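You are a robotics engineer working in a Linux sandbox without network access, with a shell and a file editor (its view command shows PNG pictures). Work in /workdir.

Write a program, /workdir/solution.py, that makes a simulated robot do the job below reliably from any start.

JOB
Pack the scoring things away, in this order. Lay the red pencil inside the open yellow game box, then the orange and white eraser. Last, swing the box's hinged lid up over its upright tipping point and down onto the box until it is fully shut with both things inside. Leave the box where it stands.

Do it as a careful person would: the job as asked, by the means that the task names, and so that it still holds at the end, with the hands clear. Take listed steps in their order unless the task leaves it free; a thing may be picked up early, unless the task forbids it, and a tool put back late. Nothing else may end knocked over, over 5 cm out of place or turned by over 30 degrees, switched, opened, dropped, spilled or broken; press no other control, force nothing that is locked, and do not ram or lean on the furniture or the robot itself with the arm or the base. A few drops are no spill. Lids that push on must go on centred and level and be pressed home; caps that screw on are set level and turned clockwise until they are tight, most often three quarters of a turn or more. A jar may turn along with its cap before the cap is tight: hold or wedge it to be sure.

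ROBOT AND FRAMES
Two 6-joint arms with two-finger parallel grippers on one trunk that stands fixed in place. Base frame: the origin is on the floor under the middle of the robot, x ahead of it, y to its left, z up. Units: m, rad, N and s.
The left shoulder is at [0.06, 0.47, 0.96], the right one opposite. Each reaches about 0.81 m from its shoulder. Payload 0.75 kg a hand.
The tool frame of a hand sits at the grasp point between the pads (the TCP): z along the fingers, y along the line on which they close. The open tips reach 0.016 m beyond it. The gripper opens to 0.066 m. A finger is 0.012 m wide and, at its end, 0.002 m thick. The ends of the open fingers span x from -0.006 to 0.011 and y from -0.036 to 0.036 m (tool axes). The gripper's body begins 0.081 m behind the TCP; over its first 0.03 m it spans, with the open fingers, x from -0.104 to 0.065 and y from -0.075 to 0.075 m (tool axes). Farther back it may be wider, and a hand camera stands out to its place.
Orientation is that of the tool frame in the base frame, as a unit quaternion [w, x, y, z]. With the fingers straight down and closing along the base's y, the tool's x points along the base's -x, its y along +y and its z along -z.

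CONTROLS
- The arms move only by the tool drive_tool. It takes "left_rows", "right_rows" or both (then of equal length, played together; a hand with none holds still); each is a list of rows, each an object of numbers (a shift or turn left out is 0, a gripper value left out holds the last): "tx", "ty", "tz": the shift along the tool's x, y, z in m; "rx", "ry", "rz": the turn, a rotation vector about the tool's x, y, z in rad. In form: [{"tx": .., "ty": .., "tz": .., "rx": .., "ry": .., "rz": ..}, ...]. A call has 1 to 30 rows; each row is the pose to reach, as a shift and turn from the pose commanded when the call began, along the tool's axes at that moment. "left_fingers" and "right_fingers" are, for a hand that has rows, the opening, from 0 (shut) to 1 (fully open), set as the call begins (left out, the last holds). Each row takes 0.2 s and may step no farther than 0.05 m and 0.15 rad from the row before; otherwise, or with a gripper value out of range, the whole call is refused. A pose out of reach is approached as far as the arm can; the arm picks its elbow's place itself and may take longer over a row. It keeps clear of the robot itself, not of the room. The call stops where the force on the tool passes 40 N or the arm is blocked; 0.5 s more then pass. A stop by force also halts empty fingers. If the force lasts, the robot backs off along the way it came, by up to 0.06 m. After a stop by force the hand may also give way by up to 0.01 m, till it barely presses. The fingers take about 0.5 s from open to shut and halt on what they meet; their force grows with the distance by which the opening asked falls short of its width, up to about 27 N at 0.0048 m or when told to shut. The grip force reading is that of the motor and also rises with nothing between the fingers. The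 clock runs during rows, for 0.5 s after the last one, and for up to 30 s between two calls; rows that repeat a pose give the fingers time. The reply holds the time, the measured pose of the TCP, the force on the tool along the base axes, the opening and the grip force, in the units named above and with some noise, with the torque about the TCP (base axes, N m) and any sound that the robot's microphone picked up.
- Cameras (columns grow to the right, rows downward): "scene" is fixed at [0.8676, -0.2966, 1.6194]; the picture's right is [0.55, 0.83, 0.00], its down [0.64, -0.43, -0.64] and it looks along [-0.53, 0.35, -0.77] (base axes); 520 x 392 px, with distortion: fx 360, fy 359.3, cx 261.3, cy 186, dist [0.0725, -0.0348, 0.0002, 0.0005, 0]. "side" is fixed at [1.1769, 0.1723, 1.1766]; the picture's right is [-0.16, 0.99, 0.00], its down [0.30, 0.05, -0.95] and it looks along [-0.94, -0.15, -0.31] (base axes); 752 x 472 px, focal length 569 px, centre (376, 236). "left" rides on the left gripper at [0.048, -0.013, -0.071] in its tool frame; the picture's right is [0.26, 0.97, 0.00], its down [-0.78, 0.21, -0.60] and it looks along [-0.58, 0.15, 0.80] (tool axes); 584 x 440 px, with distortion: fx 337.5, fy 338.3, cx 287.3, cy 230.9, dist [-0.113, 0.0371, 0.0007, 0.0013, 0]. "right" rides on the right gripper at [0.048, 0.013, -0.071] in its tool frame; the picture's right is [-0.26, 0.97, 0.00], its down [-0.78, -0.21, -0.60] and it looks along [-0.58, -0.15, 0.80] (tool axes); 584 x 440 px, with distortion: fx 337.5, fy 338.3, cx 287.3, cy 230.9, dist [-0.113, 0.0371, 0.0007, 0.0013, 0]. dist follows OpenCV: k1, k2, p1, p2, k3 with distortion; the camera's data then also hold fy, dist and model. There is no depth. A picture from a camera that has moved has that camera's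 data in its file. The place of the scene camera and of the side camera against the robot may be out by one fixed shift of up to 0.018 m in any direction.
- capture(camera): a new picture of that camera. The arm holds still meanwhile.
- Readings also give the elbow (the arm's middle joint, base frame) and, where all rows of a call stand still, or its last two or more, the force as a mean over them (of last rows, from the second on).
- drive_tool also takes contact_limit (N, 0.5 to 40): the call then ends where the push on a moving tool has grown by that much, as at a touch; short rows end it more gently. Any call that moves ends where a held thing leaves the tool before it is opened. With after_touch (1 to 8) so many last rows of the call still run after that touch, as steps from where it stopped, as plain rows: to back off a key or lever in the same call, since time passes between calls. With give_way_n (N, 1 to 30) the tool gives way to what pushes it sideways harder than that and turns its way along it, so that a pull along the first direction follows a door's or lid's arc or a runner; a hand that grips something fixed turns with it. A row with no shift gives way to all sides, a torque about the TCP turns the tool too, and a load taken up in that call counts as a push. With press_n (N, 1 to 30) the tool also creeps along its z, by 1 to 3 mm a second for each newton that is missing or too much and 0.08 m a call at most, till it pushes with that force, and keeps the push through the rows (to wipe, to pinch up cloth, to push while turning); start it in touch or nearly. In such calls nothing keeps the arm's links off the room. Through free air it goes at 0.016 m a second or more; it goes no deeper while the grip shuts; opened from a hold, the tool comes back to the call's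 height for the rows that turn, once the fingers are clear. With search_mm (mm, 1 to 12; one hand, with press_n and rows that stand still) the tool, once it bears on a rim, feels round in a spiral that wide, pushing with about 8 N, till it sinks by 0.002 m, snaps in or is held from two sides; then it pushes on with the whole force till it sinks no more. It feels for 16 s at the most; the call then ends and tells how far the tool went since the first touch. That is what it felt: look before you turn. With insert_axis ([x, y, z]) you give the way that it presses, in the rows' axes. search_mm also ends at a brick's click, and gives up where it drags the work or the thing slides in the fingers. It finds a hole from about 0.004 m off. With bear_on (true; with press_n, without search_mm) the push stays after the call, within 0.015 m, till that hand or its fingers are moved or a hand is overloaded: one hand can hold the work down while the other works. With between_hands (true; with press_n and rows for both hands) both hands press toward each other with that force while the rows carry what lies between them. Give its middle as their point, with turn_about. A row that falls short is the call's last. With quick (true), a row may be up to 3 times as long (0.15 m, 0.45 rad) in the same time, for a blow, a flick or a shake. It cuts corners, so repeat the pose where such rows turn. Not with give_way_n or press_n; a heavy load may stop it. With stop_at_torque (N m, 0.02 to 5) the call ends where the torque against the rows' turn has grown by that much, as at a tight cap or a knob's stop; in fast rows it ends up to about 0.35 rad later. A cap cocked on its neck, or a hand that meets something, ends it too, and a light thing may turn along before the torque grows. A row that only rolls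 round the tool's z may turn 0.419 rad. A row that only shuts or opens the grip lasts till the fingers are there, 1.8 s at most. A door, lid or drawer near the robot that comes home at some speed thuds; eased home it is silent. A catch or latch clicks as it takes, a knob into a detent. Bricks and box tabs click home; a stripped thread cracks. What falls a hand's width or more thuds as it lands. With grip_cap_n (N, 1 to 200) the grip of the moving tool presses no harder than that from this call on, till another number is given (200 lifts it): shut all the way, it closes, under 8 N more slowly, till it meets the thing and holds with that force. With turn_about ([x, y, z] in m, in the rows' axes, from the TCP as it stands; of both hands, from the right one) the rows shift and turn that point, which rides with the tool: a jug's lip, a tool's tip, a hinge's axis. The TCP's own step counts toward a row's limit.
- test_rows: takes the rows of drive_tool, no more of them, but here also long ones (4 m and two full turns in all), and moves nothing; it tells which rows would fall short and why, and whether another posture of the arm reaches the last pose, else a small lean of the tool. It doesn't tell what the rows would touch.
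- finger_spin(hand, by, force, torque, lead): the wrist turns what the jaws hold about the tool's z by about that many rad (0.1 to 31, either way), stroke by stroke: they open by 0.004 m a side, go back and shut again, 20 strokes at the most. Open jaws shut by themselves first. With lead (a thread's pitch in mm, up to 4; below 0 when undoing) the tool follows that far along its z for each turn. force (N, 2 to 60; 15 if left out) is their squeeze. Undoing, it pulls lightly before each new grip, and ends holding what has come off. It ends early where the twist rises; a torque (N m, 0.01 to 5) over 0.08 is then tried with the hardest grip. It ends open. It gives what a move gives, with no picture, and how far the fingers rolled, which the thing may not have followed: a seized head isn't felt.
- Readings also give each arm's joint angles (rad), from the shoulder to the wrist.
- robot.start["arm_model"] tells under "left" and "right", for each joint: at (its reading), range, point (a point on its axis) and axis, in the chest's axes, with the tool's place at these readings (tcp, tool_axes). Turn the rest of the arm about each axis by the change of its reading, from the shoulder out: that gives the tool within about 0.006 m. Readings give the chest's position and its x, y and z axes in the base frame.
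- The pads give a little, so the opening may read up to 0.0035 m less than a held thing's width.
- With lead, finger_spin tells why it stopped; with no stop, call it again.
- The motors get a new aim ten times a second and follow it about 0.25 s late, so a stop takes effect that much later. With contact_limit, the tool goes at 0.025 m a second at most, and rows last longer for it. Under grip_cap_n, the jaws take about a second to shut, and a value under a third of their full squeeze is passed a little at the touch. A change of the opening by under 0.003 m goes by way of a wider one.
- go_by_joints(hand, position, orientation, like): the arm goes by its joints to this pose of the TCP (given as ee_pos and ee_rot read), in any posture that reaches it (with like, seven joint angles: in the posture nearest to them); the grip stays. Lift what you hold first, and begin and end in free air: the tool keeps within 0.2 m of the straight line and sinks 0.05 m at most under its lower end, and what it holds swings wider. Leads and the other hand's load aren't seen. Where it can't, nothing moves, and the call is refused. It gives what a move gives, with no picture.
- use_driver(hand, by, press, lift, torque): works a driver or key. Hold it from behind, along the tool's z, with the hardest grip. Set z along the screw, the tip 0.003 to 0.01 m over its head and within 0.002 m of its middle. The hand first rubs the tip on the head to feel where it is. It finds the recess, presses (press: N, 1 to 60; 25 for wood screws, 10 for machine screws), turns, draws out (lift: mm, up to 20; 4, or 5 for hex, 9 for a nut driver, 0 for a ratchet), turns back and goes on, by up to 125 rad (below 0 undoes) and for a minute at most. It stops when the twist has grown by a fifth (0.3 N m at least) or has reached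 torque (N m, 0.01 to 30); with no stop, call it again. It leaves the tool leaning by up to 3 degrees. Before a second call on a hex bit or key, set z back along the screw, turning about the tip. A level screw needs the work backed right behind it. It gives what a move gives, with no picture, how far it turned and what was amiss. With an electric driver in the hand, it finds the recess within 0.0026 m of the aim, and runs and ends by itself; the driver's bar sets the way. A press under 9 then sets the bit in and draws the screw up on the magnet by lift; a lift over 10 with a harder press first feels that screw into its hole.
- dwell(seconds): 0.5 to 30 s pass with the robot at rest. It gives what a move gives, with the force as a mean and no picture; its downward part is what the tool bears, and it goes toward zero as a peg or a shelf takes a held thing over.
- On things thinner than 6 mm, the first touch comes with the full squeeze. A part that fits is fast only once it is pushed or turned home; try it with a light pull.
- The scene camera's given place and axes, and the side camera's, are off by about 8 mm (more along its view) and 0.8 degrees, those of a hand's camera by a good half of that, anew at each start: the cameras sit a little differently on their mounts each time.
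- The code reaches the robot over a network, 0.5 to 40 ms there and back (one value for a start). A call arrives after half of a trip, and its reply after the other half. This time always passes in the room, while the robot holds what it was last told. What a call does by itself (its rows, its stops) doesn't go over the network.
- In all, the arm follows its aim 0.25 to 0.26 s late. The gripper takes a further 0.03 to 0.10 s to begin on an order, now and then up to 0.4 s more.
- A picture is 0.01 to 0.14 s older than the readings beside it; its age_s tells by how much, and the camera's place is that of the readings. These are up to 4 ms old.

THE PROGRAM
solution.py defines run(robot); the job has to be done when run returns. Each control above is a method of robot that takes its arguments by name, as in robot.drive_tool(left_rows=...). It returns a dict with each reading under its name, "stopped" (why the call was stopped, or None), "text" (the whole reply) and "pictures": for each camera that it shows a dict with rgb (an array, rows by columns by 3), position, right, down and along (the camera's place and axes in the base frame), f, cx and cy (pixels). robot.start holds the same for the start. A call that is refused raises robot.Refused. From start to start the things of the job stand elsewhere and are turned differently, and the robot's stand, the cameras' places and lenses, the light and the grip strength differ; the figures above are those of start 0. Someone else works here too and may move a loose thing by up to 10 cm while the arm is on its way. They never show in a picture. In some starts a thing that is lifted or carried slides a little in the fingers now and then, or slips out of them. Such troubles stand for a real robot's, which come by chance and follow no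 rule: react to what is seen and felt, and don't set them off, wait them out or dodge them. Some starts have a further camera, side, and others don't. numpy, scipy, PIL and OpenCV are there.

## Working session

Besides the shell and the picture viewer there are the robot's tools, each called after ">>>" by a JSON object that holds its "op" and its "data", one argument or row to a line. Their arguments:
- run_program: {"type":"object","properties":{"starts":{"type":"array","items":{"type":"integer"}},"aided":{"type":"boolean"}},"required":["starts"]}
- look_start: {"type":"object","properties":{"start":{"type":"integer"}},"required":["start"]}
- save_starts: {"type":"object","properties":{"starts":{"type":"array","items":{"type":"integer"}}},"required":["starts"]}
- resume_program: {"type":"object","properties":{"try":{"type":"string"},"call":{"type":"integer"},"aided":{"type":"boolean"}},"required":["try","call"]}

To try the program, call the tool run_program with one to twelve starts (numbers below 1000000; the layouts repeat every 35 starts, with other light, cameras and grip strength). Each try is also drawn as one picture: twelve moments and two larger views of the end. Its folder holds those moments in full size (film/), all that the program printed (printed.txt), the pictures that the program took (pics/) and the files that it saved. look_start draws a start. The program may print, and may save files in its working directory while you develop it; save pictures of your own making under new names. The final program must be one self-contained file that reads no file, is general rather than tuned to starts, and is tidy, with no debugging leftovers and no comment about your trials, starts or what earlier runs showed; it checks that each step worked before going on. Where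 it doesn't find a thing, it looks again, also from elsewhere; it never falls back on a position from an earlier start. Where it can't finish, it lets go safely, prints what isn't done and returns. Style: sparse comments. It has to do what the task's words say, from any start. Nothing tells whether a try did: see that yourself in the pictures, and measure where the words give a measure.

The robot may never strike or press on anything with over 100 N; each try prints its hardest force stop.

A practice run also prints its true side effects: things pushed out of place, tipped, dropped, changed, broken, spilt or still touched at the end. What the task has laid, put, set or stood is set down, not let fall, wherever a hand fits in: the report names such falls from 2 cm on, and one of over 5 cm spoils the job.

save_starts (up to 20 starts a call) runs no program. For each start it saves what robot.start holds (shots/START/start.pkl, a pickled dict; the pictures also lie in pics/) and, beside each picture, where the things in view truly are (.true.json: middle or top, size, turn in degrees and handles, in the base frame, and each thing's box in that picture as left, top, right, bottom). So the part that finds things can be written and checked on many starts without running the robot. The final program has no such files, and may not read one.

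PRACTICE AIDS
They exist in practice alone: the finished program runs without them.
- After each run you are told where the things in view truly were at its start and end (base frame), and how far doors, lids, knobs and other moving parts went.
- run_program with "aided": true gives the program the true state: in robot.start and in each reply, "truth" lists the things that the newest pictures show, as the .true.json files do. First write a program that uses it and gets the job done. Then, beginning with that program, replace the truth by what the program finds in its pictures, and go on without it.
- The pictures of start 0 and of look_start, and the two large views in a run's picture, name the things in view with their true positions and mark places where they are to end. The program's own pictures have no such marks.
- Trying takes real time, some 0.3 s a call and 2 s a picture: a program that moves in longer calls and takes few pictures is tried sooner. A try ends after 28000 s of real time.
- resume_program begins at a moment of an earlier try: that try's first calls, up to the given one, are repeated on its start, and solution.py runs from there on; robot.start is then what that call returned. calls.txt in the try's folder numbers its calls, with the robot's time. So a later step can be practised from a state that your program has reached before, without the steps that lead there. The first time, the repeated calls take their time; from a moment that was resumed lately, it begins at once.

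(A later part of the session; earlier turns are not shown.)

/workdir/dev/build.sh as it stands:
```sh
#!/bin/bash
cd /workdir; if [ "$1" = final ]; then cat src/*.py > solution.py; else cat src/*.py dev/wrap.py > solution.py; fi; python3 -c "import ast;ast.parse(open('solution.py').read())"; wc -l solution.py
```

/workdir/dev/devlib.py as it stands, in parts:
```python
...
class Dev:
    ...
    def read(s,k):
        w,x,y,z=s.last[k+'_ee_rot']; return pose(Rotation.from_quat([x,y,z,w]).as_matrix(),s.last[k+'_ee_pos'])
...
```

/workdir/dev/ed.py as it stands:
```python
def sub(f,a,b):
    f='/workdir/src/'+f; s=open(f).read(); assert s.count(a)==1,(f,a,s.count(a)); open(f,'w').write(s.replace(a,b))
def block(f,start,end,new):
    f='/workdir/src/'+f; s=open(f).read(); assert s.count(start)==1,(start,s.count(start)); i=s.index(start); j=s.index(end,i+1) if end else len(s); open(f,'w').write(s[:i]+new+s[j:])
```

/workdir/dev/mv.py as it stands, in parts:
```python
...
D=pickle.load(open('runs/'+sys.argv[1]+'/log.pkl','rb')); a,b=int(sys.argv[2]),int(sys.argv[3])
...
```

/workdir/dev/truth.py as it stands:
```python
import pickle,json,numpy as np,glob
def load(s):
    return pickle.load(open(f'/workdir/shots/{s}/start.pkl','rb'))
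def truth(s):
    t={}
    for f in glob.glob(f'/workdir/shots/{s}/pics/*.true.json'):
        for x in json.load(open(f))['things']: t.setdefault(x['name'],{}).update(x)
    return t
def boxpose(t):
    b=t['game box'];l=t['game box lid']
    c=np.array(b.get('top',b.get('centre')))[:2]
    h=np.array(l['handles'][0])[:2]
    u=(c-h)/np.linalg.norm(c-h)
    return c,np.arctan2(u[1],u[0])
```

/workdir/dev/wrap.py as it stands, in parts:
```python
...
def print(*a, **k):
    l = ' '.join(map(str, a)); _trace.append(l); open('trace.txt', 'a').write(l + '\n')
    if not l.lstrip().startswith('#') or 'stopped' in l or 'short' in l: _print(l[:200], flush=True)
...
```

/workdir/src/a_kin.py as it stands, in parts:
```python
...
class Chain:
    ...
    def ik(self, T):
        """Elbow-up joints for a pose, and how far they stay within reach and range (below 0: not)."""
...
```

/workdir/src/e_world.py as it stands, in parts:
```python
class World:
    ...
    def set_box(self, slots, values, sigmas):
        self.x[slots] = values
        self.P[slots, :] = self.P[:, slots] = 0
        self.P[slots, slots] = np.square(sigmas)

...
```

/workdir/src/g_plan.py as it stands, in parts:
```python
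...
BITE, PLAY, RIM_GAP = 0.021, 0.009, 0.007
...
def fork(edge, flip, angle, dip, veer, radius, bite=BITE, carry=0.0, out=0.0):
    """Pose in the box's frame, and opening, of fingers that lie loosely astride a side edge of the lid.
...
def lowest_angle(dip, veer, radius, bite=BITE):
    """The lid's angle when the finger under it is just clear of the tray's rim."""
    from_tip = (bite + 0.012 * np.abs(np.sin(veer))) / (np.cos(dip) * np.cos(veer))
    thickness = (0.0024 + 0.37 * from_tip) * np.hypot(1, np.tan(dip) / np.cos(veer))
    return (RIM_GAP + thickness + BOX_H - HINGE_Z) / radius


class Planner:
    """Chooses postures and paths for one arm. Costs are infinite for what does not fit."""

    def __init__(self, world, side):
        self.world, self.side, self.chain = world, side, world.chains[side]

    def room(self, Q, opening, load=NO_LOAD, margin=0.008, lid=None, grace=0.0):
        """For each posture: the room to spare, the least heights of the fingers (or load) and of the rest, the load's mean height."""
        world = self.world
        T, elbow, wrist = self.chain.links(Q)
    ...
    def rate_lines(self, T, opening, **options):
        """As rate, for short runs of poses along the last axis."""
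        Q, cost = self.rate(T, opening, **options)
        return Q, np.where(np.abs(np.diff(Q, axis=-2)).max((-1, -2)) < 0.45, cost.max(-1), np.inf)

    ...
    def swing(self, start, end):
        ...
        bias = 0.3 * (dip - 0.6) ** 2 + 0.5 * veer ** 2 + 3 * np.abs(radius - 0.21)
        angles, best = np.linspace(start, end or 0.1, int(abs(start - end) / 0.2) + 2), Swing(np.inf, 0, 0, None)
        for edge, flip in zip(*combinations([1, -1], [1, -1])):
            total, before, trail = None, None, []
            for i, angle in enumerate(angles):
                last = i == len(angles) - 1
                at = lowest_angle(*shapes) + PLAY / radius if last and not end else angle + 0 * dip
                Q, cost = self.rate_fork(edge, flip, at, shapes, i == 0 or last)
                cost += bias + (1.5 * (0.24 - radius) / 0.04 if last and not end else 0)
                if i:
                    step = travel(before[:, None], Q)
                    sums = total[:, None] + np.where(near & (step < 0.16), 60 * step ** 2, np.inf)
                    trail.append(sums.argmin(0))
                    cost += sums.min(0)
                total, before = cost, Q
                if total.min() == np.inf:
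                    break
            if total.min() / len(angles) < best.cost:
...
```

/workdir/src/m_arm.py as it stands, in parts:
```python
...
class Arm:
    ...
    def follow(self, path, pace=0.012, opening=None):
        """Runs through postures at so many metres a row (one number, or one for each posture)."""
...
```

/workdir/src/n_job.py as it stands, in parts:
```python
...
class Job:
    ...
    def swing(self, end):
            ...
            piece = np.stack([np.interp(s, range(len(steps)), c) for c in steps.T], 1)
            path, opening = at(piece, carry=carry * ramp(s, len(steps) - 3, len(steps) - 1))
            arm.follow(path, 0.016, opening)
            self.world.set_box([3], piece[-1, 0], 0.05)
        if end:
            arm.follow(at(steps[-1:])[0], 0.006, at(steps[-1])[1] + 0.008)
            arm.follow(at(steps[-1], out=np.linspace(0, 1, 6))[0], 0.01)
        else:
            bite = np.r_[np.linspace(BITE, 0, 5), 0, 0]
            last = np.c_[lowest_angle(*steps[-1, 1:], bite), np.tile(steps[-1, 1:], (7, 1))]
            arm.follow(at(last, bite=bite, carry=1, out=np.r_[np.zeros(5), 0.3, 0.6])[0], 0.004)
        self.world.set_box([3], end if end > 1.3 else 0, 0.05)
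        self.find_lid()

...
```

```bash
cd /workdir; dev/build.sh final; mkdir -p old/src6; cp src/*.py old/src6/; cat dev/wrap.py; cat dev/mk2.sh; cat dev/m2s.py; cat dev/ed.py; ls dev
```

```text
1640 solution.py


import os, pickle, sys, threading, time, traceback
_run = run
_print, _trace, _notes = print, [], []
def print(*a, **k):
    l = ' '.join(map(str, a)); _trace.append(l); open('trace.txt', 'a').write(l + '\n')
    if not l.lstrip().startswith('#') or 'stopped' in l or 'short' in l: _print(l[:200], flush=True)
NO_SIDE = lambda st: int(st['pictures']['scene']['rgb'].sum()) % 2 == 0
class Spy:
    def __init__(s, robot):
        s.r, s.start, s.Refused = robot, robot.start, robot.Refused
        s.last = {k: v for k, v in robot.start.items() if k not in ('pictures', 'arm_model')}
        s.log, s.moves, s.busy, s.job, s.n = [], [], None, None, 0
        threading.Thread(target=s.watch, daemon=True).start()
    def watch(s):
        while True:
            threading.Event().wait(5)
            if s.busy and time.time() - s.busy > 240:
                print('WATCHDOG', flush=True); os._exit(3)
    def call(s, name, **kw):
        s.busy = time.time(); r = getattr(s.r, name)(**kw); s.busy = None; s.n += 1
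        s.last.update({k: v for k, v in r.items() if k != 'pictures'}); return r
    def drive_tool(s, **kw):
        r = s.call('drive_tool', **kw); side = 'left' if 'left_rows' in kw else 'right'
        who = [f.name for f in traceback.extract_stack()[-5:-1]]
        s.moves.append(dict(n=s.n, side=side, who=who, rows=len(kw[side + '_rows']), r={k: v for k, v in r.items() if k not in ('pictures', 'text')}, aim=s.job.arms[side].aim.copy(), last=kw[side + '_rows'][-1]))
        for l in r['text'].split('\n'):
            if 'heard' in l or 'short' in l or 'stopped' in l: print('   #%d' % s.n, '/'.join(who), l[:300])
        return r
    def capture(s, camera):
        r = s.call('capture', camera=camera); e = dict(s.last); e['pic'] = dict(r['pictures'][camera]); e['cam'] = camera
        e['tag'] = '/'.join(f.name for f in traceback.extract_stack()[-5:-2]); e['file'] = 'c%03d.png' % len(s.log); e['n'] = s.n
        W = s.job.world; e['x'], e['P'], e['laid'] = W.x.copy(), W.P.copy(), {k.name: v for k, v in W.laid.items()}
        cv2.imwrite(e['file'], e['pic'].pop('rgb')[:, :, ::-1]); s.log.append(e); return r
def _show(x):
    if isinstance(x, np.ndarray) and x.shape == (4, 4): return '(%.3f %.3f %.3f %.0f)' % (*x[:3, 3], np.degrees(np.arctan2(x[1, 0], x[0, 0])))
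    if isinstance(x, Kind): return x.name
    if isinstance(x, Arm): return x.side
    if isinstance(x, View): return x.name
    if isinstance(x, Grasp): return 'grasp(c%.2f pitch %.0f open %.3f %s)' % (x.cost, np.degrees(x.pitch), x.opening, _show(x.place))
    if isinstance(x, Place): return 'place(c%.2f %s)' % (x.cost, _show(x.spot))
    if isinstance(x, Swing): return 'swing(c%.2f e%d f%d %s)' % (x.cost, x.edge, x.flip, '' if x.steps is None else np.round(x.steps[[0, -1]], 2).tolist())
    if isinstance(x, Route): return 'route(c%.2f n%d)' % (x.cost, 0 if x.path is None else len(x.path))
    if isinstance(x, Fit): return 'fit(%.0f %.2f n%d)' % x[:3]
    if isinstance(x, Sighting): return '%s s%.2f v%.2f' % (_show(x.pose), x.score, x.seen)
    if isinstance(x, (list, tuple)): return '[' + ', '.join(map(_show, x)) + ']'
    if isinstance(x, np.ndarray): return 'arr' if x.size > 8 else str(np.round(x, 3).tolist())
    if isinstance(x, float): return '%.4f' % x
    return str(x)
def run(robot):
    spy = Spy(robot); quiet = [0]
    if NO_SIDE(robot.start): spy.start = dict(robot.start, pictures={k: v for k, v in robot.start['pictures'].items() if k != 'side'})
    print('side', 'side' in robot.start['pictures'], 'used', 'side' in spy.start['pictures'])
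    def trace(owner, name, inner=True):
        f = owner[name] if isinstance(owner, dict) else getattr(owner, name); skip = 0 if isinstance(owner, dict) else 1
        def g(*a, **k):
            quiet[0] += not inner
            try: r = f(*a, **k)
            finally: quiet[0] -= not inner
            if not quiet[0]:
                W = spy.job.world; x = ' box %.3f %.3f %.1f lid %.1f c%03d g%s' % (*W.x[:2], *np.degrees(W.x[2:4]), len(spy.log) - 1, [np.round(g[:2], 2).tolist() for g in W.glasses]) if owner is World else ''
                print('#%d t%.0f' % (spy.n, spy.last['time_s']), name, _show([v for v in a[skip:] if not isinstance(v, World)]), '->', _show(r), x, flush=True)
            return r
        if isinstance(owner, dict): owner[name] = g
        else: setattr(owner, name, g)
    init = Job.__init__
    def keep(self, r): spy.job = self; init(self, r)
    Job.__init__ = keep
    for n in ('locate', 'pick', 'settle', 'lay', 'swing', 'press', 'best_swing', 'believed', 'box_moved'): trace(Job, n, n != 'believed')
    trace(Job, 'choose', False); trace(World, 'observe'); trace(World, 'find_box', False); trace(World, 'find_lid', False)
    trace(Planner, 'place'); trace(Planner, 'aside', False); trace(Arm, 'touch_down'); trace(Arm, 'route'); trace(globals(), 'sightings')
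    try: _run(spy)
    except Exception: traceback.print_exc(file=sys.stdout); print(traceback.format_exc())
    print('END t', spy.last['time_s'], 'calls', spy.n, 'pics', len(spy.log), 'cpu %.0f' % time.process_time())
    pickle.dump({'start': {k: v for k, v in robot.start.items() if k != 'pictures'}, 'log': spy.log, 'moves': spy.moves}, open('log.pkl', 'wb'))
#!/bin/bash
export OMP_NUM_THREADS=1 OPENBLAS_NUM_THREADS=1
mkdir -p /tmp/m2; cd /workdir; printf '%s\n' "$@" | xargs -P2 -I{} sh -c 'timeout 900 nice python3 dev/mock2.py {} > /tmp/m2/{}.txt 2>&1'
import glob,re,sys
lo=int(sys.argv[1]) if len(sys.argv)>1 else 0; hi=int(sys.argv[2]) if len(sys.argv)>2 else 1e9
n=ok=0
for f in sorted(glob.glob('/tmp/m2/*.txt'),key=lambda f:int(f[8:-4])):
    if not lo<=int(f[8:-4])<=hi: continue
    t=open(f).read(); r=re.search(r'RESULT (\d+) lid (\S+) (\{.*?\}) (\{.*)',t); e=re.search(r'END t (\d+).*cpu (\d+)',t)
    notes=[l[:70] for l in t.split('\n') if re.match(r'(Not|lid:|pencil:|eraser:|The|Trace|[A-Za-z]*Error)',l)]
    if not r: print(f,'unfinished',notes); continue
    n+=1; w=dict((k,float(v)) for k,v in re.findall(r"'(\S+?)': (-?[\d.e-]+)",r[4])); good=float(r[2])<1 and min(eval(r[3]).values())>0 and not any(x.startswith('Not') for x in notes); ok+=good
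    low={k:v for k,v in w.items() if k in('tipwall','body','load') and v<0 or k=='-carry' and v<-0.075}
    if not good or notes or low or int(e[1])>520: print(r[1],'OK ' if good else 'BAD','t',e[1],'cpu',e[2],low,notes[:4],len(notes),r[4].split('}')[1] if not good else '',*re.findall('WHERE (.*)',t))
print(ok,'of',n)
def sub(f,a,b):
    f='/workdir/src/'+f; s=open(f).read(); assert s.count(a)==1,(f,a,s.count(a)); open(f,'w').write(s.replace(a,b))
def block(f,start,end,new):
    f='/workdir/src/'+f; s=open(f).read(); assert s.count(start)==1,(start,s.count(start)); i=s.index(start); j=s.index(end,i+1) if end else len(s); open(f,'w').write(s[:i]+new+s[j:])
box_1.pkl
box_2.pkl
boxmove.py
build.sh
cal0.pkl
cal12.pkl
cal14.pkl
cal16.pkl
cal23.pkl
cal26.pkl
chk.py
common.py
det.py
devlib.py
e1.py
e2.py
e3.py
e4.py
ed.py
ev.sh
evalset.py
f0.png
f14.png
f16.png
f4.png
fing.pkl
fit0.pkl
fit0.py
fit1.pkl
fit1.py
fit2.py
g1.py
g2.py
g3.py
g4.py
g5.py
h1.py
h10.py
h11.py
h12.py
h13.py
h14.py
h2.py
h3.py
h4.py
h5.py
h6.py
h7.py
h8.py
h9.py
hand_ov.py
hset.py
lay.png
lay.py
m0.png
m1.png
m2.png
m2s.py
mk.sh
mk2.sh
mkset.py
mock.py
mock2.py
mont.py
mv.py
o1.txt
o2.txt
p1.py
p2.py
p3.py
p4.py
p5.py
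p6.py
p7.py
p8.py
q1.py
q2.py
q3.py
q4.py
q5.py
q6.py
q7.py
show.py
summ.py
t1.py
t2.py
t3.py
t4.py
t5.py
t6.py
t7.py
t8.py
t9.py
t_kin.py
truth.py
wrap.py
z.png
z0.png
z1.py
z12.png
z14.png
z16.png
z2.py
z23.png
z26.png
z3.py
```

```bash
cd /workdir; cat dev/mock2.py; cat dev/mock.py
```

```text
exec(open('/workdir/dev/mock.py').read().split("if __name__=='__main__':")[0])
exec(open('/workdir/dev/wrap.py').read())
seed=int(sys.argv[1]); rng=np.random.default_rng(seed); os.makedirs(f'/tmp/m2/{seed}',exist_ok=True); os.chdir(f'/tmp/m2/{seed}')
if os.path.exists('trace.txt'): os.remove('trace.txt')
m=Mock(seed%35); U=rng.uniform
while True:
    c=np.array([U(.37,.56),U(-.15,.12)]); a=np.radians(U(-150,150)); B=flat(*(c-0.14*np.array([np.cos(a),np.sin(a)])),a,TABLE)
    pts=apply(B,box_outline(WIDE_OPEN,12)[0])
    if slab_distance(pts,STAND).min()>0.015 and apply(B,[e[0] for e in ring(0,BOX_L,.1,0)])[:,0].min()>0.22: break
th={}
for k,xs,ys in((PENCIL,(.28,.54),(-.42,-.12)),(ERASER,(.3,.66),(.17,.42))):
    while True:
        T=flat(U(*xs),c[1]+U(*ys),U(-np.pi,np.pi),TABLE); b=thing_balls(k,T)[:,:3]
        if inside_by(b,B).max()<-0.016 and b[:,0].min()>0.23: th[k]=T; break
while True:
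    G=np.array([U(.57,.75),U(.14,.48),TABLE])
    if inside_by(G,B)<-0.1 and gap(flat(*G[:2],0,TABLE),th[ERASER])[0]>0.13 and post_distance(pts,G,GLASS_R,TABLE+GLASS_H).min()>0.02: break
m.B,m.th=B,th
def note_glasses(world,view): world.glasses=[G]
desc='box %.3f %.3f %.0f p %s e %s g %.2f %.2f'%(*c,np.degrees(a),_show(th[PENCIL]),_show(th[ERASER]),*G[:2])
t0=time.time(); run(m); 
for f in glob.glob('c*.png') if m.lid<0.02 and min(m.report()[1].values())>0 and not os.environ.get('KEEP') else []: os.remove(f)
print('RESULT',seed,*m.report(),desc)
print('WHERE',m.where)
exec(open('/workdir/dev/common.py').read())
import copy,os
class Mock:
    class Refused(Exception): pass
    def __init__(s,n,seed=0):
        s.start=load(n); s.st={k:v for k,v in s.start.items() if k not in('pictures','arm_model')}; t=truth(n); s.B=trueB(t); s.lid=WIDE_OPEN
        s.ch={k:Chain(s.start,k) for k in SIDES}; s.cmd={k:rd(s.st,k) for k in SIDES}; s.T=dict(s.cmd); s.held={}; s.want={k:MAX_GAP for k in SIDES}
        s.th={k:flat(*t[k.name]['centre'][:2],np.radians(t[k.name]['yaw']),TABLE) for k in(PENCIL,ERASER)}
        s.cam={k:View(k,p) for k,p in s.start['pictures'].items()}; s.mount={k:inv(s.cmd[k])@s.cam[k].given for k in SIDES}; s.rng=np.random.default_rng(seed); s.worst={}; s.where={}; s.q={}
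    def note(s,k,v,what=''):
        if v<s.worst.get(k,9):
            s.worst[k]=round(float(v),4)
            if k in('body','load','tipwall') and v<0 or k=='-carry' and v<-0.08: s.where[k]=(round(s.st['time_s']),'/'.join(f.name for f in __import__('traceback').extract_stack()[-9:-3] if f.name!='g'),'lid %.0f'%np.degrees(s.lid),what)
    def drive_tool(s,**kw):
        k='left' if 'left_rows' in kw else 'right'; rows=kw[k+'_rows']; assert 0<len(rows)<=30; prev=np.eye(4); C=s.cmd[k]; c=s.ch[k]
        if k+'_fingers' in kw: assert 0<=kw[k+'_fingers']<=1; s.want[k]=kw[k+'_fingers']*MAX_GAP
        op=s.want[k]
        if k in s.held and op>s.held[k][0].size[1]:
            kind,g=s.held.pop(k); T=s.T[k]@g; z=TABLE+FLOOR*(inside_by(T[:3,3],s.B)>0); s.note('-drop',z-T[2,3]); s.th[kind]=flat(*T[:2,3],np.arctan2(T[1,0],T[0,0]),z)
        for kind,T in s.th.items():
            b=apply(inv(s.T[k]),thing_balls(kind,T)[:,:3])
            if k not in s.held and op<0.002 and ((abs(b[:,0])<0.015)&(abs(b[:,1])<s.st[k+'_opening']/2)&(abs(b[:,2]-0.01)<0.009)).any(): s.held[k]=kind,inv(s.T[k])@T
        if k in s.held: op=s.held[k][0].size[1]-0.002
        op1,op=op,s.st[k+'_opening']
        for r in rows:
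            D=pose(rot(np.array([r['rx'],r['ry'],r['rz']])),[r['tx'],r['ty'],r['tz']]); d,a=gap(prev,D); assert d<=0.05 and a<=0.15,(d,a); prev=D
            q,sl=c.ik(C@D); s.note('slack',sl); g=c.gravity(q); q=q+1e-3*np.array([0,3.15,1.9,11,3,0])*g; fr=1e-3*(np.array([2.6,7,8,3,3.6,3.6])+np.array([0,1.65,0,0,0,0])*g); q=s.q[k]=np.clip(s.q.get(k,q),q-fr,q+fr); goal=c.fk(q)
            for T in between(s.T[k],goal,np.linspace(0,1,7)[1:]):
                op+=np.clip(op1-op,-0.0025,0.0025); fb=finger_balls(op); P=apply(T,fb[:,:3]); ins=inside_by(P,s.B)>0; fl=TABLE+ins*(FLOOR if s.lid>0.01 else HINGE_Z); pen=max(0,(fl-P[:,2]+fb[:,3]).max()); T=shifted(T,pen*UP); P=P+pen*UP
                if s.lid>0.01:
                    dist=lambda a:(slab_distance(P,lid_slabs(s.B,a)[0])-fb[:,3]).min()
                    if dist(s.lid)<0:
                        s.lid=next((a for d in np.arange(0.004,0.3,0.004) for a in(s.lid-d,s.lid+d) if dist(a)>0),s.lid); s.note('-over',WIDE_OPEN-s.lid)
                    while (0<s.lid<1.2 and dist(s.lid-0.004)>0): s.lid=max(0,s.lid-0.004)
                    while (1.95<s.lid<WIDE_OPEN and dist(s.lid+0.004)>0): s.lid=min(WIDE_OPEN,s.lid+0.004)
                    s.note('tipwall',(wall_distance(P,s.B)-fb[:,3]).min())
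                b=body_balls(k,op); _,el,wr=c.links(q); lb,lr=limb_balls(c,el,wr); PB=np.r_[apply(T,b[:,:3]),lb]; R=np.r_[b[:,3],lr]
                dd=np.array([wall_distance(PB,s.B),PB[:,2]-TABLE]+[slab_distance(PB,x) for x in lid_slabs(s.B,s.lid)+[STAND]])-R; i,j=np.unravel_index(dd.argmin(),dd.shape); s.note('body',dd.min(),(['wall','table','lid','flap','stand'][i],b[j].round(3).tolist() if j<len(b) else 'limb%d'%(j-len(b))))
                if k in s.held:
                    lb=thing_balls(s.held[k][0],T@s.held[k][1]); s.note('load',(np.min([wall_distance(lb[:,:3],s.B)]+[slab_distance(lb[:,:3],x) for x in lid_slabs(s.B,s.lid)],0)-lb[:,3]).min()); s.note('-carry',TABLE-(T@s.held[k][1])[2,3])
            s.T[k]=T
        op=op1; s.cmd[k]=C@D; x,y,z,w=Rotation.from_matrix(T[:3,:3]).as_quat(); q=c.ik(T)[0]*c.sign
        if k in s.held: s.th[s.held[k][0]]=T@s.held[k][1]
        s.st.update({k+'_ee_pos':T[:3,3].tolist(),k+'_ee_rot':[w,x,y,z],k+'_joint angles':np.insert(q,2,0).tolist(),k+'_opening':op,k+'_grasp_force':25. if s.want[k]<0.002 else 0.,k+'_ft_force':[0,0,5+1800*pen],'time_s':s.st['time_s']+0.2*len(rows)+0.5,'stopped':None,'text':'','lid':s.lid})
        return dict(s.st)
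    def capture(s,camera):
        v=s.cam[camera]; T=s.T[camera]@s.mount[camera] if camera in SIDES else v.given
        if not hasattr(v,'rays'):
            g=np.stack(np.meshgrid(np.arange(v.w),np.arange(v.h)),-1).reshape(-1,1,2).astype(np.float32)
            v.rays=np.c_[cv2.undistortPoints(g,np.array([[v.f[0],0,v.c[0]],[0,v.f[1],v.c[1]],[0,0,1]]),v.dist)[:,0],np.ones(len(g))].astype(np.float32)
        S=[(slab(np.eye(4),[0.2,-1,0.7],[1.1,1,TABLE]),(190,190,195)),(STAND,(60,60,60)),(slab(s.B,[0,-.1,0],[.28,.1,FLOOR]),(225,185,80))]
        S+=[(x,(200,160,30)) for x in wall_slabs(s.B)+lid_slabs(s.B,s.lid)]
        S+=[(slab(s.th[PENCIL],[-.085,-.0037,0],[.073,.0037,.007]),(170,40,35)),(slab(s.th[ERASER],[-.02,-.011,0],[.02,.011,.012]),(230,120,50)),(slab(s.th[ERASER],[-.025,-.0105,0],[.037,.0105,.0115]),(230,230,230))]
        depth=np.full(len(v.rays),9,np.float32); im=np.full((len(v.rays),3),90.)
        for (M,h),col in S:
            o=apply(inv(M),T[:3,3]).astype(np.float32); d=(M[:3,:3].T@T[:3,:3]).astype(np.float32)@v.rays.T+1e-12; h=h.astype(np.float32)
            a,b=(-h-o)[:,None]/d,(h-o)[:,None]/d; lo=np.minimum(a,b); e=lo.max(0); hit=(e<np.maximum(a,b).min(0))&(e>0)&(e<depth); depth[hit]=e[hit]
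            im[hit]=np.array(col)*(0.65+0.35*np.abs(np.array([.4,.15,.9])@M[:3,:3]))[lo[:,hit].argmax(0)][:,None]
        im=blur(im.reshape(v.h,v.w,3),0.7)+s.rng.normal(size=(v.h,v.w,3))*1.5
        p=dict(s.start['pictures'][camera]); p.update(rgb=np.clip(im,0,255).astype(np.uint8),position=T[:3,3].tolist(),right=T[:3,0].tolist(),down=T[:3,1].tolist(),along=T[:3,2].tolist())
        return {'pictures':{camera:p},'stopped':None,'text':''}
    def report(s):
        return 'lid %.1f'%np.degrees(s.lid),{k.name:round(float(inside_by(thing_balls(k,T)[:,:3],s.B).min()),3) for k,T in s.th.items()},s.worst
if __name__=='__main__':
    exec(open('/workdir/dev/wrap.py').read()); n=int(sys.argv[1]); os.makedirs(f'/tmp/mock{n}',exist_ok=True); os.chdir(f'/tmp/mock{n}')
    m=Mock(n); run(m); print('RESULT',n,*m.report())
```

```bash
cd /workdir; cat > /tmp/e.py <<'EOF'
exec(open('dev/ed.py').read())
sub('g_plan.py','''class Planner:
''','''def let_down(edge, flip, dip, veer, radius):
    """Poses of the fingers as they ease the lid down onto the rim and draw out from under it."""
    bite, out = np.r_[np.linspace(BITE, 0, 5), 0, 0], np.r_[np.zeros(5), 0.3, 0.6]
    return fork(edge, flip, lowest_angle(dip, veer, radius, bite), dip, veer, radius, bite, 1, out)[0]


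class Planner:
''')
sub('g_plan.py','''                cost += bias + (1.5 * (0.24 - radius) / 0.04 if last and not end else 0)
''','''                if last and not end:
                    leaving = self.world.box @ let_down(edge, flip, *shapes[:, :, None])[:, ::2]
                    cost = np.maximum(cost, self.rate_lines(leaving, 0.04, margin=-1, lid=0, grace=0.003)[1])
                    cost += 1.5 * (0.24 - radius) / 0.04
                cost += bias
''')
block('n_job.py','            bite = np.r_[np.linspace(BITE, 0, 5), 0, 0]','        self.world.set_box([3], end if end','''            arm.follow(arm.chain.ik(self.world.box @ let_down(plan.edge, plan.flip, *steps[-1, 1:]))[0], 0.004)
''')
EOF
python3 /tmp/e.py; cat dev/common.py | head -40; dev/mk2.sh 1004 1007 1010 1023; python3 dev/m2s.py 1000 1030
```

```text
import pickle,itertools,sys,glob,json,time
sys.path.insert(0,'/workdir/dev')
from truth import *
from scipy.optimize import least_squares
for _f in sorted(glob.glob('/workdir/src/*.py')): exec(compile(open(_f).read(),_f,'exec'))
def rd(e,k):
    w,x,y,z=e[k+'_ee_rot']; return pose(Rotation.from_quat([x,y,z,w]).as_matrix(),e[k+'_ee_pos'])
def bgr(rgb,g=0.7,S=1):
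    im=(255*(rgb[:,:,::-1]/255.)**g).astype(np.uint8)
    return np.ascontiguousarray(im) if S==1 else cv2.resize(im,None,fx=S,fy=S,interpolation=cv2.INTER_CUBIC)
def seg(im,v,a,b,col=(0,255,0),S=1,T=None):
    p,ok=v.project(np.linspace(a,b,20),T); p=(p+0.5)*S-0.5
    for i in range(19):
        if ok[i] and ok[i+1]: cv2.line(im,tuple((p[i]*16).astype(int)),tuple((p[i+1]*16).astype(int)),col,1,cv2.LINE_AA,4)
def cuboid(im,v,lo,hi,M=np.eye(4),**k):
    P=apply(M,np.array(list(itertools.product(*zip(lo,hi)))))
    for i in range(8):
        for b in(1,2,4):
            if not i&b: seg(im,v,P[i],P[i|b],**k)
def sheet(ims,n,path='/workdir/dev/z.png',size=None):
    size=size or ims[0].shape[1::-1]
    ims=[cv2.resize(i,size,interpolation=cv2.INTER_AREA) for i in ims]
    while len(ims)%n: ims.append(ims[0]*0)
    cv2.imwrite(path,np.vstack([np.hstack(ims[i:i+n]) for i in range(0,len(ims),n)]))
def trueB(t):
    c,a=boxpose(t); R=axis_rot(2,a); return pose(R,np.r_[c,0.74]-0.14*R[:,0])

def runlog(d):
    D=pickle.load(open(d+'/log.pkl','rb'))
    for e in D['log']:
        if 'file' in e: e['pic']['rgb']=np.ascontiguousarray(cv2.imread(d+'/'+e['file'])[:,:,::-1])
    return D
1001 BAD t 629 cpu 312 {} ['eraser: no hand can get at the eraser', 'eraser: the fingers missed the eraser', 'eraser: the fingers missed the eraser', 'eraser: the fingers missed the eraser'] 12  box 0.486 -0.146 -94 
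1003 OK  t 312 cpu 61 {} ['pencil: the right arm fell short'] 1 
1007 OK  t 240 cpu 37 {'body': -0.0009} ['pencil: the fingers missed the pencil'] 1  {'body': (200, 'shut/swing/follow/send/drive_tool', 'lid 0', ('stand', [0.009, -0.064, -0.088, 0.016]))}
1013 OK  t 340 cpu 62 {'-carry': -0.0789} [] 0 
1014 OK  t 288 cpu 54 {'-carry': -0.1999} [] 0  {'-carry': (136, 'lay/carry/take/follow/send/drive_tool', 'lid 150', '')}
1018 OK  t 192 cpu 37 {'-carry': -0.0955} [] 0 
1020 OK  t 175 cpu 26 {'tipwall': -0.0001} [] 0 
1022 OK  t 212 cpu 26 {'load': -0.0048, '-carry': -0.1824} [] 0  {'-carry': (54, 'lay/carry/take/follow/send/drive_tool', 'lid 150', ''), 'load': (54, 'lay/carry/take/follow/send/drive_tool', 'lid 150', '')}
1023 OK  t 247 cpu 37 {'tipwall': -0.0015, 'load': -0.0025} [] 0  {'load': (53, 'release/touch_down/ease/send/drive_tool', 'lid 150', ''), 'tipwall': (211, 'shut/swing/follow/send/drive_tool', 'lid 1', '')}
/tmp/m2/1024.txt unfinished []
/tmp/m2/1025.txt unfinished []
23 of 24
```

```bash
cd /workdir; grep -v observe /tmp/m2/1007/trace.txt | cut -c1-220 | head -50; echo; grep -v observe /tmp/m2/1001/trace.txt | cut -c1-220 | sed -n 15,70p; grep RESULT /tmp/m2/1001.txt
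```

```text
side True used True
#4 t7 find_box [[scene, side]] -> True  box 0.471 -0.117 118.8 lid 150.8 c001 g[]
#6 t7 believed [pencil, scene] -> [(0.387 -0.349 0.740 129) s0.38 v0.39] 
#6 t7 believed [pencil, side] -> [(0.379 -0.344 0.740 122) s0.51 v0.55] 
#6 t7 route [[0.028, -0.164, 2.092, 0.632, 1.395, 0.326]] -> route(c0.30 n36) 
#8 t9 believed [pencil, right] -> [(0.393 -0.347 0.740 129) s1.00 v1.00] 
#8 t9 locate [pencil] -> (0.393 -0.347 0.740 129) 
#8 t9 choose [pencil, (0.393 -0.347 0.740 129), 0] -> [2.1435, right, grasp(c2.14 pitch 10 open 0.036 place(c0.77 (0.385 -0.000 0.744 -61)))] 
#9 t10 route [[0.186, 0.324, 2.164, 0.406, 0.627, 0.735]] -> route(c0.59 n37) 
#11 t12 sightings [right, pencil, [0.392, -0.347, 0.74], [0.1700, 0.1700]] -> [(0.391 -0.350 0.740 129) s0.76 v0.78, (0.391 -0.350 0.740 129) s0.61 v0.62] 
#24 t25 touch_down [0.7400] -> 0.7392 
#24 t25 settle [right, 0.7400] -> -0.0008 
#38 t38 touch_down [0.7400] -> 0.7397 
pencil: the fingers missed the pencil
#41 t42 route [[0.027, -0.035, 1.898, 0.545, 1.411, 0.209]] -> route(c0.48 n33) 
#44 t45 believed [pencil, right] -> [(0.393 -0.345 0.740 129) s0.42 v0.64] 
#44 t45 route [[0.003, 0.375, 1.589, 0.081, 1.577, -1.82]] -> route(c0.32 n38) 
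#46 t49 believed [pencil, right] -> [(0.393 -0.346 0.740 129) s0.80 v1.00] 
#46 t49 locate [pencil] -> (0.393 -0.346 0.740 129) 
#46 t49 choose [pencil, (0.393 -0.346 0.740 129), 0] -> [2.0787, right, grasp(c2.08 pitch -10 open 0.036 place(c0.77 (0.387 0.001 0.744 119)))] 
#47 t50 route [[0.197, 0.317, 2.172, 0.406, 0.623, -2.398]] -> route(c0.70 n49) 
#49 t54 sightings [right, pencil, [0.392, -0.346, 0.74], [0.1700, 0.1700]] -> [(0.394 -0.348 0.740 129) s0.80 v0.81, (0.405 -0.360 0.740 129) s0.54 v0.55] 
#61 t65 touch_down [0.7400] -> 0.7400 
#61 t65 settle [right, 0.7400] -> -0.0000 
#75 t78 touch_down [0.7400] -> 0.7400 
#77 t81 pick [right, pencil, (0.393 -0.346 0.740 129), grasp(c2.08 pitch -10 open 0.036 place(c0.77 (0.387 0.001 0.744 119)))] -> None 
#77 t81 place [pencil, (0.003 0.001 0.020 180), [0.197, 0.325, 2.173, 0.391, 0.621, -2.385]] -> place(c1.01 (0.368 -0.010 0.744 119)) 
#77 t81 route [[0.953, 0.715, 1.353, 0.112, 0.849, -1.201], arr] -> route(c1.04 n92) 
#80 t87 box_moved [] -> False 
#91 t98 touch_down [0.7440] -> 0.7441 
#93 t100 lay [place(c0.77 (0.387 0.001 0.744 119))] -> True 
#93 t100 route [[0.649, 0.275, 1.57, 0.734, 0.984, 1.317]] -> route(c0.63 n47) 
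#97 t110 believed [pencil, right] -> [(0.368 -0.012 0.744 118) s0.99 v1.00] 
#97 t110 locate [pencil] -> (0.368 -0.012 0.744 118) 
#97 t110 route [[-0.3, -0.34, 1.585, 0.0, 1.6, 0.0]] -> route(c0.62 n75) 
#100 t114 believed [eraser, scene] -> [(0.312 0.387 0.740 174) s0.87 v1.00] 
#100 t114 believed [eraser, side] -> [(0.313 0.384 0.740 172) s0.81 v0.89] 
#100 t114 route [[0.143, -0.194, 2.125, -0.682, 1.421, -0.828]] -> route(c0.28 n33) 
#102 t117 believed [eraser, left] -> [(0.316 0.384 0.740 176) s0.98 v1.00] 
#102 t117 locate [eraser] -> (0.316 0.384 0.740 176) 
#102 t117 choose [eraser, (0.316 0.384 0.740 176), 0] -> [1.1640, left, grasp(c1.16 pitch -0 open 0.050 place(c0.78 (0.403 0.066 0.744 -61)))] 
#103 t118 route [[-0.322, 0.181, 2.4, 0.0, 0.56, -0.252]] -> route(c0.70 n47) 
#105 t121 sightings [left, eraser, [0.316, 0.384, 0.74], [0.1700, 0.1700]] -> [(0.318 0.384 0.740 174) s0.91 v1.00] 
#117 t133 touch_down [0.7400] -> 0.7398 
#117 t133 settle [left, 0.7400] -> -0.0002 
#119 t137 pick [left, eraser, (0.316 0.384 0.740 176), grasp(c1.16 pitch -0 open 0.050 place(c0.78 (0.403 0.066 0.744 -61)))] -> None 
#119 t137 place [eraser, (0.002 0.000 0.016 180), [-0.321, 0.192, 2.398, 0.014, 0.563, -0.227]] -> place(c0.78 (0.403 0.066 0.744 -61)) 
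#119 t137 route [[-0.868, 0.8, 1.175, -0.0, 1.166, 0.202], arr] -> route(c1.00 n80) 
#122 t141 box_moved [] -> False 
#133 t152 touch_down [0.7440] -> 0.7438 

#25 t27 route [[0.626, 0.888, 1.005, 0.0, 1.249, -0.619], arr] -> route(c1.00 n64) 
#28 t33 box_moved [] -> False 
#40 t44 touch_down [0.7440] -> 0.7437 
#42 t47 lay [place(c0.63 (0.465 -0.144 0.744 101))] -> True 
#42 t47 route [[0.486, 0.709, 0.808, -0.093, 1.827, -1.276]] -> route(c0.35 n25) 
#45 t50 believed [pencil, right] -> [(0.506 -0.153 0.744 72) s1.00 v1.00, (0.505 -0.156 0.744 72) s0.65 v0.66] 
#45 t50 locate [pencil] -> (0.506 -0.153 0.744 72) 
#45 t50 route [[-0.3, -0.34, 1.585, 0.0, 1.6, 0.0]] -> route(c0.71 n87) 
#48 t55 believed [eraser, scene] -> [] 
#48 t55 believed [eraser, side] -> [] 
#48 t55 route [[0.171, 0.416, 1.375, -0.604, 1.934, 0.271]] -> route(c0.40 n48) 
#50 t59 believed [eraser, left] -> [(0.525 0.047 0.740 102) s0.36 v0.36] 
#50 t59 route [[-0.065, 0.513, 1.492, -1.106, 1.029, -2.53]] -> route(c0.38 n45) 
#52 t65 believed [eraser, left] -> [(0.526 0.048 0.740 -124) s0.73 v1.00] 
#52 t65 locate [eraser] -> (0.526 0.048 0.740 -124) 
#52 t65 choose [eraser, (0.526 0.048 0.740 -124), 0] -> [inf, None, None] 
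eraser: no hand can get at the eraser
#52 t65 route [[0.162, 0.311, 1.915, -1.406, 1.24, -1.612]] -> route(c0.27 n31) 
#54 t67 believed [eraser, left] -> [(0.526 0.048 0.740 -124) s0.82 v1.00] 
#54 t67 route [[-0.742, 0.046, 2.455, -2.336, 0.359, 1.415]] -> route(c0.69 n81) 
#57 t75 believed [eraser, left] -> [(0.524 0.050 0.740 58) s0.96 v1.00] 
#57 t75 locate [eraser] -> (0.524 0.050 0.740 58) 
#57 t75 choose [eraser, (0.524 0.050 0.740 58), 0] -> [10.9761, left, None] 
#57 t75 best_swing [1.7453] -> [left, swing(c0.75 e-1 f-1 [[2.62, 0.49, -0.24, 0.2], [1.75, 0.35, 0.24, 0.2]])] 
#57 t75 route [[-0.868, -0.112, 1.631, 0.233, 1.376, 0.494]] -> route(c0.59 n71) 
#59 t80 best_swing [1.7453] -> [left, swing(c0.75 e-1 f-1 [[2.62, 0.49, -0.24, 0.2], [1.75, 0.35, 0.24, 0.2]])] 
#60 t81 route [[-1.208, 0.35, 2.025, 1.332, 1.106, -0.131]] -> route(c0.38 n46) 
#70 t97 find_lid [[scene, side]] -> True  box 0.496 -0.007 266.4 lid 100.7 c018 g[[0.6, 0.18]]
#70 t97 swing [1.7453] -> None 
#70 t97 route [[-1.362, 0.504, 1.552, 1.112, 1.318, 1.199]] -> route(c0.29 n28) 
#73 t100 believed [eraser, left] -> [(0.527 0.050 0.740 -124) s0.92 v1.00] 
#73 t100 locate [eraser] -> (0.527 0.050 0.740 -124) 
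#73 t100 choose [eraser, (0.527 0.050 0.740 -124), 1] -> [13.4699, left, grasp(c10.47 pitch -30 open 0.057 place(c7.09 (0.677 0.259 0.740 -60)))] 
#74 t101 route [[-0.57, 0.895, 1.149, -0.634, 0.771, 1.766]] -> route(c1.42 n115) 
#77 t109 sightings [left, eraser, [0.528, 0.05, 0.74], [0.1700, 0.1700]] -> [(0.526 0.048 0.740 -124) s0.78 v1.00] 
#88 t120 touch_down [0.7400] -> 0.7397 
#88 t120 settle [left, 0.7400] -> -0.0003 
eraser: the fingers missed the eraser
#91 t124 route [[-0.618, 0.532, 1.126, 0.08, 1.233, 2.016]] -> route(c0.49 n27) 
#94 t128 believed [eraser, left] -> [(0.526 0.046 0.740 54) s0.71 v1.00] 
#94 t128 locate [eraser] -> (0.526 0.046 0.740 54) 
#94 t128 choose [eraser, (0.526 0.046 0.740 54), 1] -> [13.6951, left, grasp(c10.70 pitch -30 open 0.057 place(c7.21 (0.676 0.256 0.740 -60)))] 
#95 t129 route [[-0.571, 0.91, 1.12, -0.634, 0.8, 1.788]] -> route(c0.67 n32) 
#97 t132 sightings [left, eraser, [0.526, 0.046, 0.74], [0.1700, 0.1700]] -> [(0.526 0.048 0.740 -124) s0.79 v1.00] 
#108 t143 touch_down [0.7400] -> 0.7398 
#108 t143 settle [left, 0.7400] -> -0.0002 
eraser: the fingers missed the eraser
#111 t147 route [[-0.464, 0.404, 1.337, -0.212, 0.95, 2.596]] -> route(c0.48 n28) 
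#114 t151 believed [eraser, left] -> [(0.526 0.045 0.740 54) s0.47 v1.00] 
#114 t151 locate [eraser] -> (0.526 0.045 0.740 54) 
#114 t151 choose [eraser, (0.526 0.045 0.740 54), 1] -> [13.7807, left, grasp(c10.78 pitch -30 open 0.057 place(c7.33 (0.676 0.255 0.740 -60)))] 
#115 t152 route [[-0.573, 0.913, 1.114, -0.632, 0.802, 1.783]] -> route(c0.72 n35) 
#117 t155 sightings [left, eraser, [0.526, 0.045, 0.74], [0.1700, 0.1700]] -> [(0.526 0.048 0.740 58) s0.78 v1.00] 
#128 t166 touch_down [0.7400] -> 0.7398 
#128 t166 settle [left, 0.7400] -> -0.0002 
eraser: the fingers missed the eraser
RESULT 1001 lid 100.0 {'pencil': 0.042, 'eraser': -0.088} {'slack': 0.0755, 'tipwall': 0.0168, 'body': 0.0133, 'load': 0.0137, '-carry': -0.0551, '-drop': 0.0001, '-over': 0.004} box 0.486 -0.146 -94 
```

```bash
cd /workdir; (dev/mk2.sh 1001 &) ; for n in 1014 1022 1018; do grep RESULT /tmp/m2/$n.txt | cut -c1-400; grep -E "choose|place|arr\]" /tmp/m2/$n/trace.txt | cut -c1-200; done; grep -h "arr\] -> route" runs/01[6-9]*/trace.txt | sed 's/.*route(c//' | cut -d' ' -f1 | sort -n | awk '{a[NR]=$1} END{print NR, a[1], a[int(NR/2)], a[int(NR*.9)], a[NR-3],a[NR-2],a[NR-1], a[NR]}'
```

```text
RESULT 1014 lid 0.0 {'pencil': 0.024, 'eraser': 0.044} {'slack': 0.1412, 'tipwall': 0.0012, 'body': 0.0178, '-over': 0.004, 'load': 0.0016, '-carry': -0.1999, '-drop': 0.0001} box 0.453 0.008 119 p (0
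#8 t18 choose [pencil, (0.529 -0.251 0.740 84), 0] -> [8.0094, right, None] 
#23 t49 choose [pencil, (0.535 -0.247 0.740 84), 1] -> [7.7935, right, grasp(c4.79 pitch 20 open 0.036 place(c4.45 (0.655 -0.368 0.740 -150)))] 
#38 t66 pick [right, pencil, (0.535 -0.247 0.740 84), grasp(c4.79 pitch 20 open 0.036 place(c4.45 (0.655 -0.368 0.740 -150)))] -> None 
#38 t66 route [[0.122, 0.823, 1.176, 0.182, 0.828, 2.637], arr] -> route(c0.31 n24) 
#52 t83 lay [place(c4.45 (0.655 -0.368 0.740 -150))] -> False 
#55 t86 choose [pencil, (0.655 -0.373 0.740 30), 0] -> [4.6089, right, None] 
#71 t118 choose [pencil, (0.652 -0.373 0.740 30), 1] -> [2.6819, right, grasp(c2.68 pitch 20 open 0.043 place(c0.86 (0.412 -0.008 0.744 -61)))] 
#87 t136 pick [right, pencil, (0.652 -0.373 0.740 30), grasp(c2.68 pitch 20 open 0.043 place(c0.86 (0.412 -0.008 0.744 -61)))] -> None 
#87 t136 place [pencil, (0.002 -0.000 0.017 -180), [0.075, 0.894, 1.12, 0.29, 0.9, 2.235]] -> place(c1.13 (0.412 -0.008 0.744 -61)) 
#87 t136 route [[0.795, 0.909, 1.007, 0.367, 1.15, 1.716], arr] -> route(c4.24 n101) 
#102 t158 lay [place(c0.86 (0.412 -0.008 0.744 -61))] -> True 
#109 t170 choose [eraser, (0.601 0.344 0.740 -150), 0] -> [1.0252, left, grasp(c1.03 pitch -10 open 0.050 place(c0.69 (0.464 0.078 0.744 -61)))] 
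#126 t189 pick [left, eraser, (0.601 0.344 0.740 -150), grasp(c1.03 pitch -10 open 0.050 place(c0.69 (0.464 0.078 0.744 -61)))] -> None 
#126 t189 place [eraser, (0.002 -0.000 0.017 180), [-0.276, 0.845, 1.182, 0.157, 1.009, -0.875]] -> place(c0.69 (0.464 0.078 0.744 -61)) 
#126 t189 route [[-0.752, 0.792, 1.199, -0.063, 0.986, 0.339], arr] -> route(c0.51 n39) 
#141 t207 lay [place(c0.69 (0.464 0.078 0.744 -61))] -> True 
RESULT 1022 lid 0.0 {'pencil': 0.013, 'eraser': 0.04} {'slack': 0.1635, 'tipwall': 0.0036, 'body': 0.012, 'load': -0.0048, '-carry': -0.1824, '-drop': -0.0008, '-over': 0.004} box 0.493 -0.011 73 p (0
#6 t10 choose [pencil, (0.485 -0.318 0.740 50), 0] -> [6.2698, right, grasp(c6.27 pitch 40 open 0.036 place(c3.55 (0.504 0.029 0.744 -167)))] 
#34 t47 pick [right, pencil, (0.485 -0.318 0.740 50), grasp(c6.27 pitch 40 open 0.036 place(c3.55 (0.504 0.029 0.744 -167)))] -> None 
#34 t47 place [pencil, (0.018 0.001 0.036 180), [-0.049, 0.451, 2.205, 1.377, 0.649, 1.052]] -> place(c3.74 (0.490 -0.019 0.744 -167)) 
#34 t47 route [[0.95, 0.717, 1.536, -0.955, 0.408, -1.558], arr] -> route(c8.72 n192) 
#52 t80 lay [place(c3.55 (0.504 0.029 0.744 -167))] -> True 
#60 t95 choose [eraser, (0.570 0.255 0.740 136), 0] -> [1.2753, left, grasp(c1.28 pitch -10 open 0.050 place(c0.94 (0.492 0.064 0.744 -17)))] 
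#77 t115 pick [left, eraser, (0.570 0.255 0.740 136), grasp(c1.28 pitch -10 open 0.050 place(c0.94 (0.492 0.064 0.744 -17)))] -> None 
#77 t115 place [eraser, (0.002 0.000 0.017 -180), [-0.369, 0.805, 1.262, -0.083, 0.93, 0.48]] -> place(c0.94 (0.492 0.064 0.744 -17)) 
#77 t115 route [[-0.782, 0.919, 0.953, 0.09, 1.117, -0.519], arr] -> route(c0.52 n37) 
#92 t132 lay [place(c0.94 (0.492 0.064 0.744 -17))] -> True 
RESULT 1018 lid 0.0 {'pencil': 0.028, 'eraser': 0.038} {'slack': 0.0271, 'tipwall': 0.0009, 'body': 0.0192, 'load': 0.0009, '-carry': -0.0955, '-drop': -0.0001, '-over': 0.004} box 0.483 -0.027 111 p 
#8 t11 choose [pencil, (0.487 -0.295 0.740 64), 0] -> [4.1777, right, grasp(c4.18 pitch -40 open 0.036 place(c2.00 (0.481 -0.027 0.744 82)))] 
#24 t30 pick [right, pencil, (0.487 -0.295 0.740 64), grasp(c4.18 pitch -40 open 0.036 place(c2.00 (0.481 -0.027 0.744 82)))] -> None 
#24 t30 place [pencil, (-0.013 0.001 0.036 -180), [0.06, 0.419, 2.254, 1.654, 0.503, -2.631]] -> place(c2.35 (0.501 -0.019 0.744 82)) 
#24 t30 route [[0.649, 0.749, 1.459, 0.901, 0.472, -1.563], arr] -> route(c3.24 n120) 
#40 t50 lay [place(c2.00 (0.481 -0.027 0.744 82))] -> True 
#49 t66 choose [eraser, (0.403 0.292 0.740 176), 0] -> [1.3377, left, grasp(c1.34 pitch 20 open 0.050 place(c0.86 (0.423 0.004 0.744 112)))] 
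#66 t85 pick [left, eraser, (0.403 0.292 0.740 176), grasp(c1.34 pitch 20 open 0.050 place(c0.86 (0.423 0.004 0.744 112)))] -> None 
#66 t85 place [eraser, (0.002 0.000 0.017 -180), [-0.408, 0.637, 1.634, -0.115, 1.215, -0.282]] -> place(c0.86 (0.422 0.004 0.744 112)) 
#66 t85 route [[-0.869, 0.772, 1.276, -0.157, 0.769, -2.723], arr] -> route(c0.99 n53) 
#83 t107 lay [place(c0.86 (0.423 0.004 0.744 112))] -> True 
105 0.35 0.84 1.89 3.12 4.30 4.51 5.59
```

```bash
cd /workdir; grep "arr\] -> route" runs/01[6-9]*/trace.txt | awk -F'route\\(c' '{split($2,a," "); if (a[1]>2.0) print $0}' | cut -c1-160; cat dev/mv.py; cat > dev/carry.py <<'EOF'
exec(open('/workdir/dev/common.py').read())
for d in sorted(glob.glob('/workdir/runs/'+sys.argv[1]+'*')):
    try: D=pickle.load(open(d+'/log.pkl','rb'))
    except Exception: continue
    top=[]
    for m in D['moves']:
        if 'take' in m['who'] and 'carry' in m['who']:
            top.append(m['r'][m['side']+'_ee_pos'][2]-0.756)
    if top and max(top)>0.07: print(d[-12:],np.round(top,3))
EOF
python3 dev/carry.py 01
```

```text
runs/016_start125/trace.txt:#116 t276 route [[0.768, 0.907, 1.06, 0.387, 0.756, -0.774], arr] -> route(c5.59 n120) 
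runs/016_start75/trace.txt:#23 t40 route [[0.934, 0.995, 0.959, -0.561, 0.637, 0.878], arr] -> route(c2.55 n84) 
runs/017_start125/trace.txt:#128 t322 route [[0.84, 0.968, 0.892, -0.13, 0.954, -2.767], arr] -> route(c2.14 n93) 
runs/017_start154/trace.txt:#26 t48 route [[1.251, 0.706, 1.487, -0.752, 0.697, -2.271], arr] -> route(c3.12 n153) 
runs/017_start158/trace.txt:#22 t38 route [[0.951, 0.927, 0.973, 0.23, 0.959, 2.457], arr] -> route(c4.51 n137) 
runs/017_start164/trace.txt:#75 t122 route [[-0.712, 0.94, 1.078, -0.746, 1.236, -1.268], arr] -> route(c4.30 n96) 
runs/017_start173/trace.txt:#148 t287 route [[-0.836, 0.836, 1.148, 0.004, 0.81, -0.01], arr] -> route(c2.29 n72) 
runs/018_start180/trace.txt:#27 t44 route [[0.936, 0.988, 0.972, -0.558, 0.626, 0.87], arr] -> route(c2.12 n78) 
runs/019_start205/trace.txt:#21 t38 route [[0.911, 1.032, 0.812, -0.281, 0.835, 0.565], arr] -> route(c2.33 n104) 
runs/019_start206/trace.txt:#115 t222 route [[-1.049, 0.949, 0.986, 0.177, 0.701, 2.808], arr] -> route(c2.08 n99) 
exec(open('/workdir/dev/common.py').read())
np.set_printoptions(precision=1,suppress=True,linewidth=220)
D=pickle.load(open('runs/'+sys.argv[1]+'/log.pkl','rb')); a,b=int(sys.argv[2]),int(sys.argv[3])
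for m in D['moves']:
    if a<=m['n']<=b:
        s=m['side']; r=m['r']; T=rd(r,s); d=(m['aim'][:3,3]-T[:3,3])*1e3
        print(m['n'],s,'/'.join(m['who'][-3:-1]),m['rows'],'t%.1f'%r['time_s'],'p',T[:3,3]*1e3,'z',np.round(T[:3,2],2).tolist(),'yz %.2f'%T[2,1],'aim-p',d,'F',np.array(r[s+'_ft_force']),'op %.4f g %.0f'%(r[s+'_opening'],r[s+'_grasp_force']),r['stopped'] and 'STOP' or '')
/013_start15 [0.055 0.062 0.089 0.056]
/013_start19 [0.092 0.057 0.055]
/013_start45 [0.078 0.063 0.077 0.055 0.056]
s/013_start5 [0.062 0.074 0.054]
/014_start27 [0.072 0.061 0.058]
/015_start84 [0.063 0.082 0.058 0.059 0.057]
/015_start88 [0.13  0.057 0.056]
/015_start94 [0.052 0.056 0.151 0.054]
016_start125 [0.059 0.157 0.058 0.055 0.055]
017_start125 [0.057 0.09  0.073 0.053 0.053 0.052]
017_start150 [0.075 0.06  0.058]
017_start158 [0.14  0.052 0.056]
017_start164 [0.057 0.055 0.147 0.056]
018_start179 [0.076 0.059 0.053 0.057]
```

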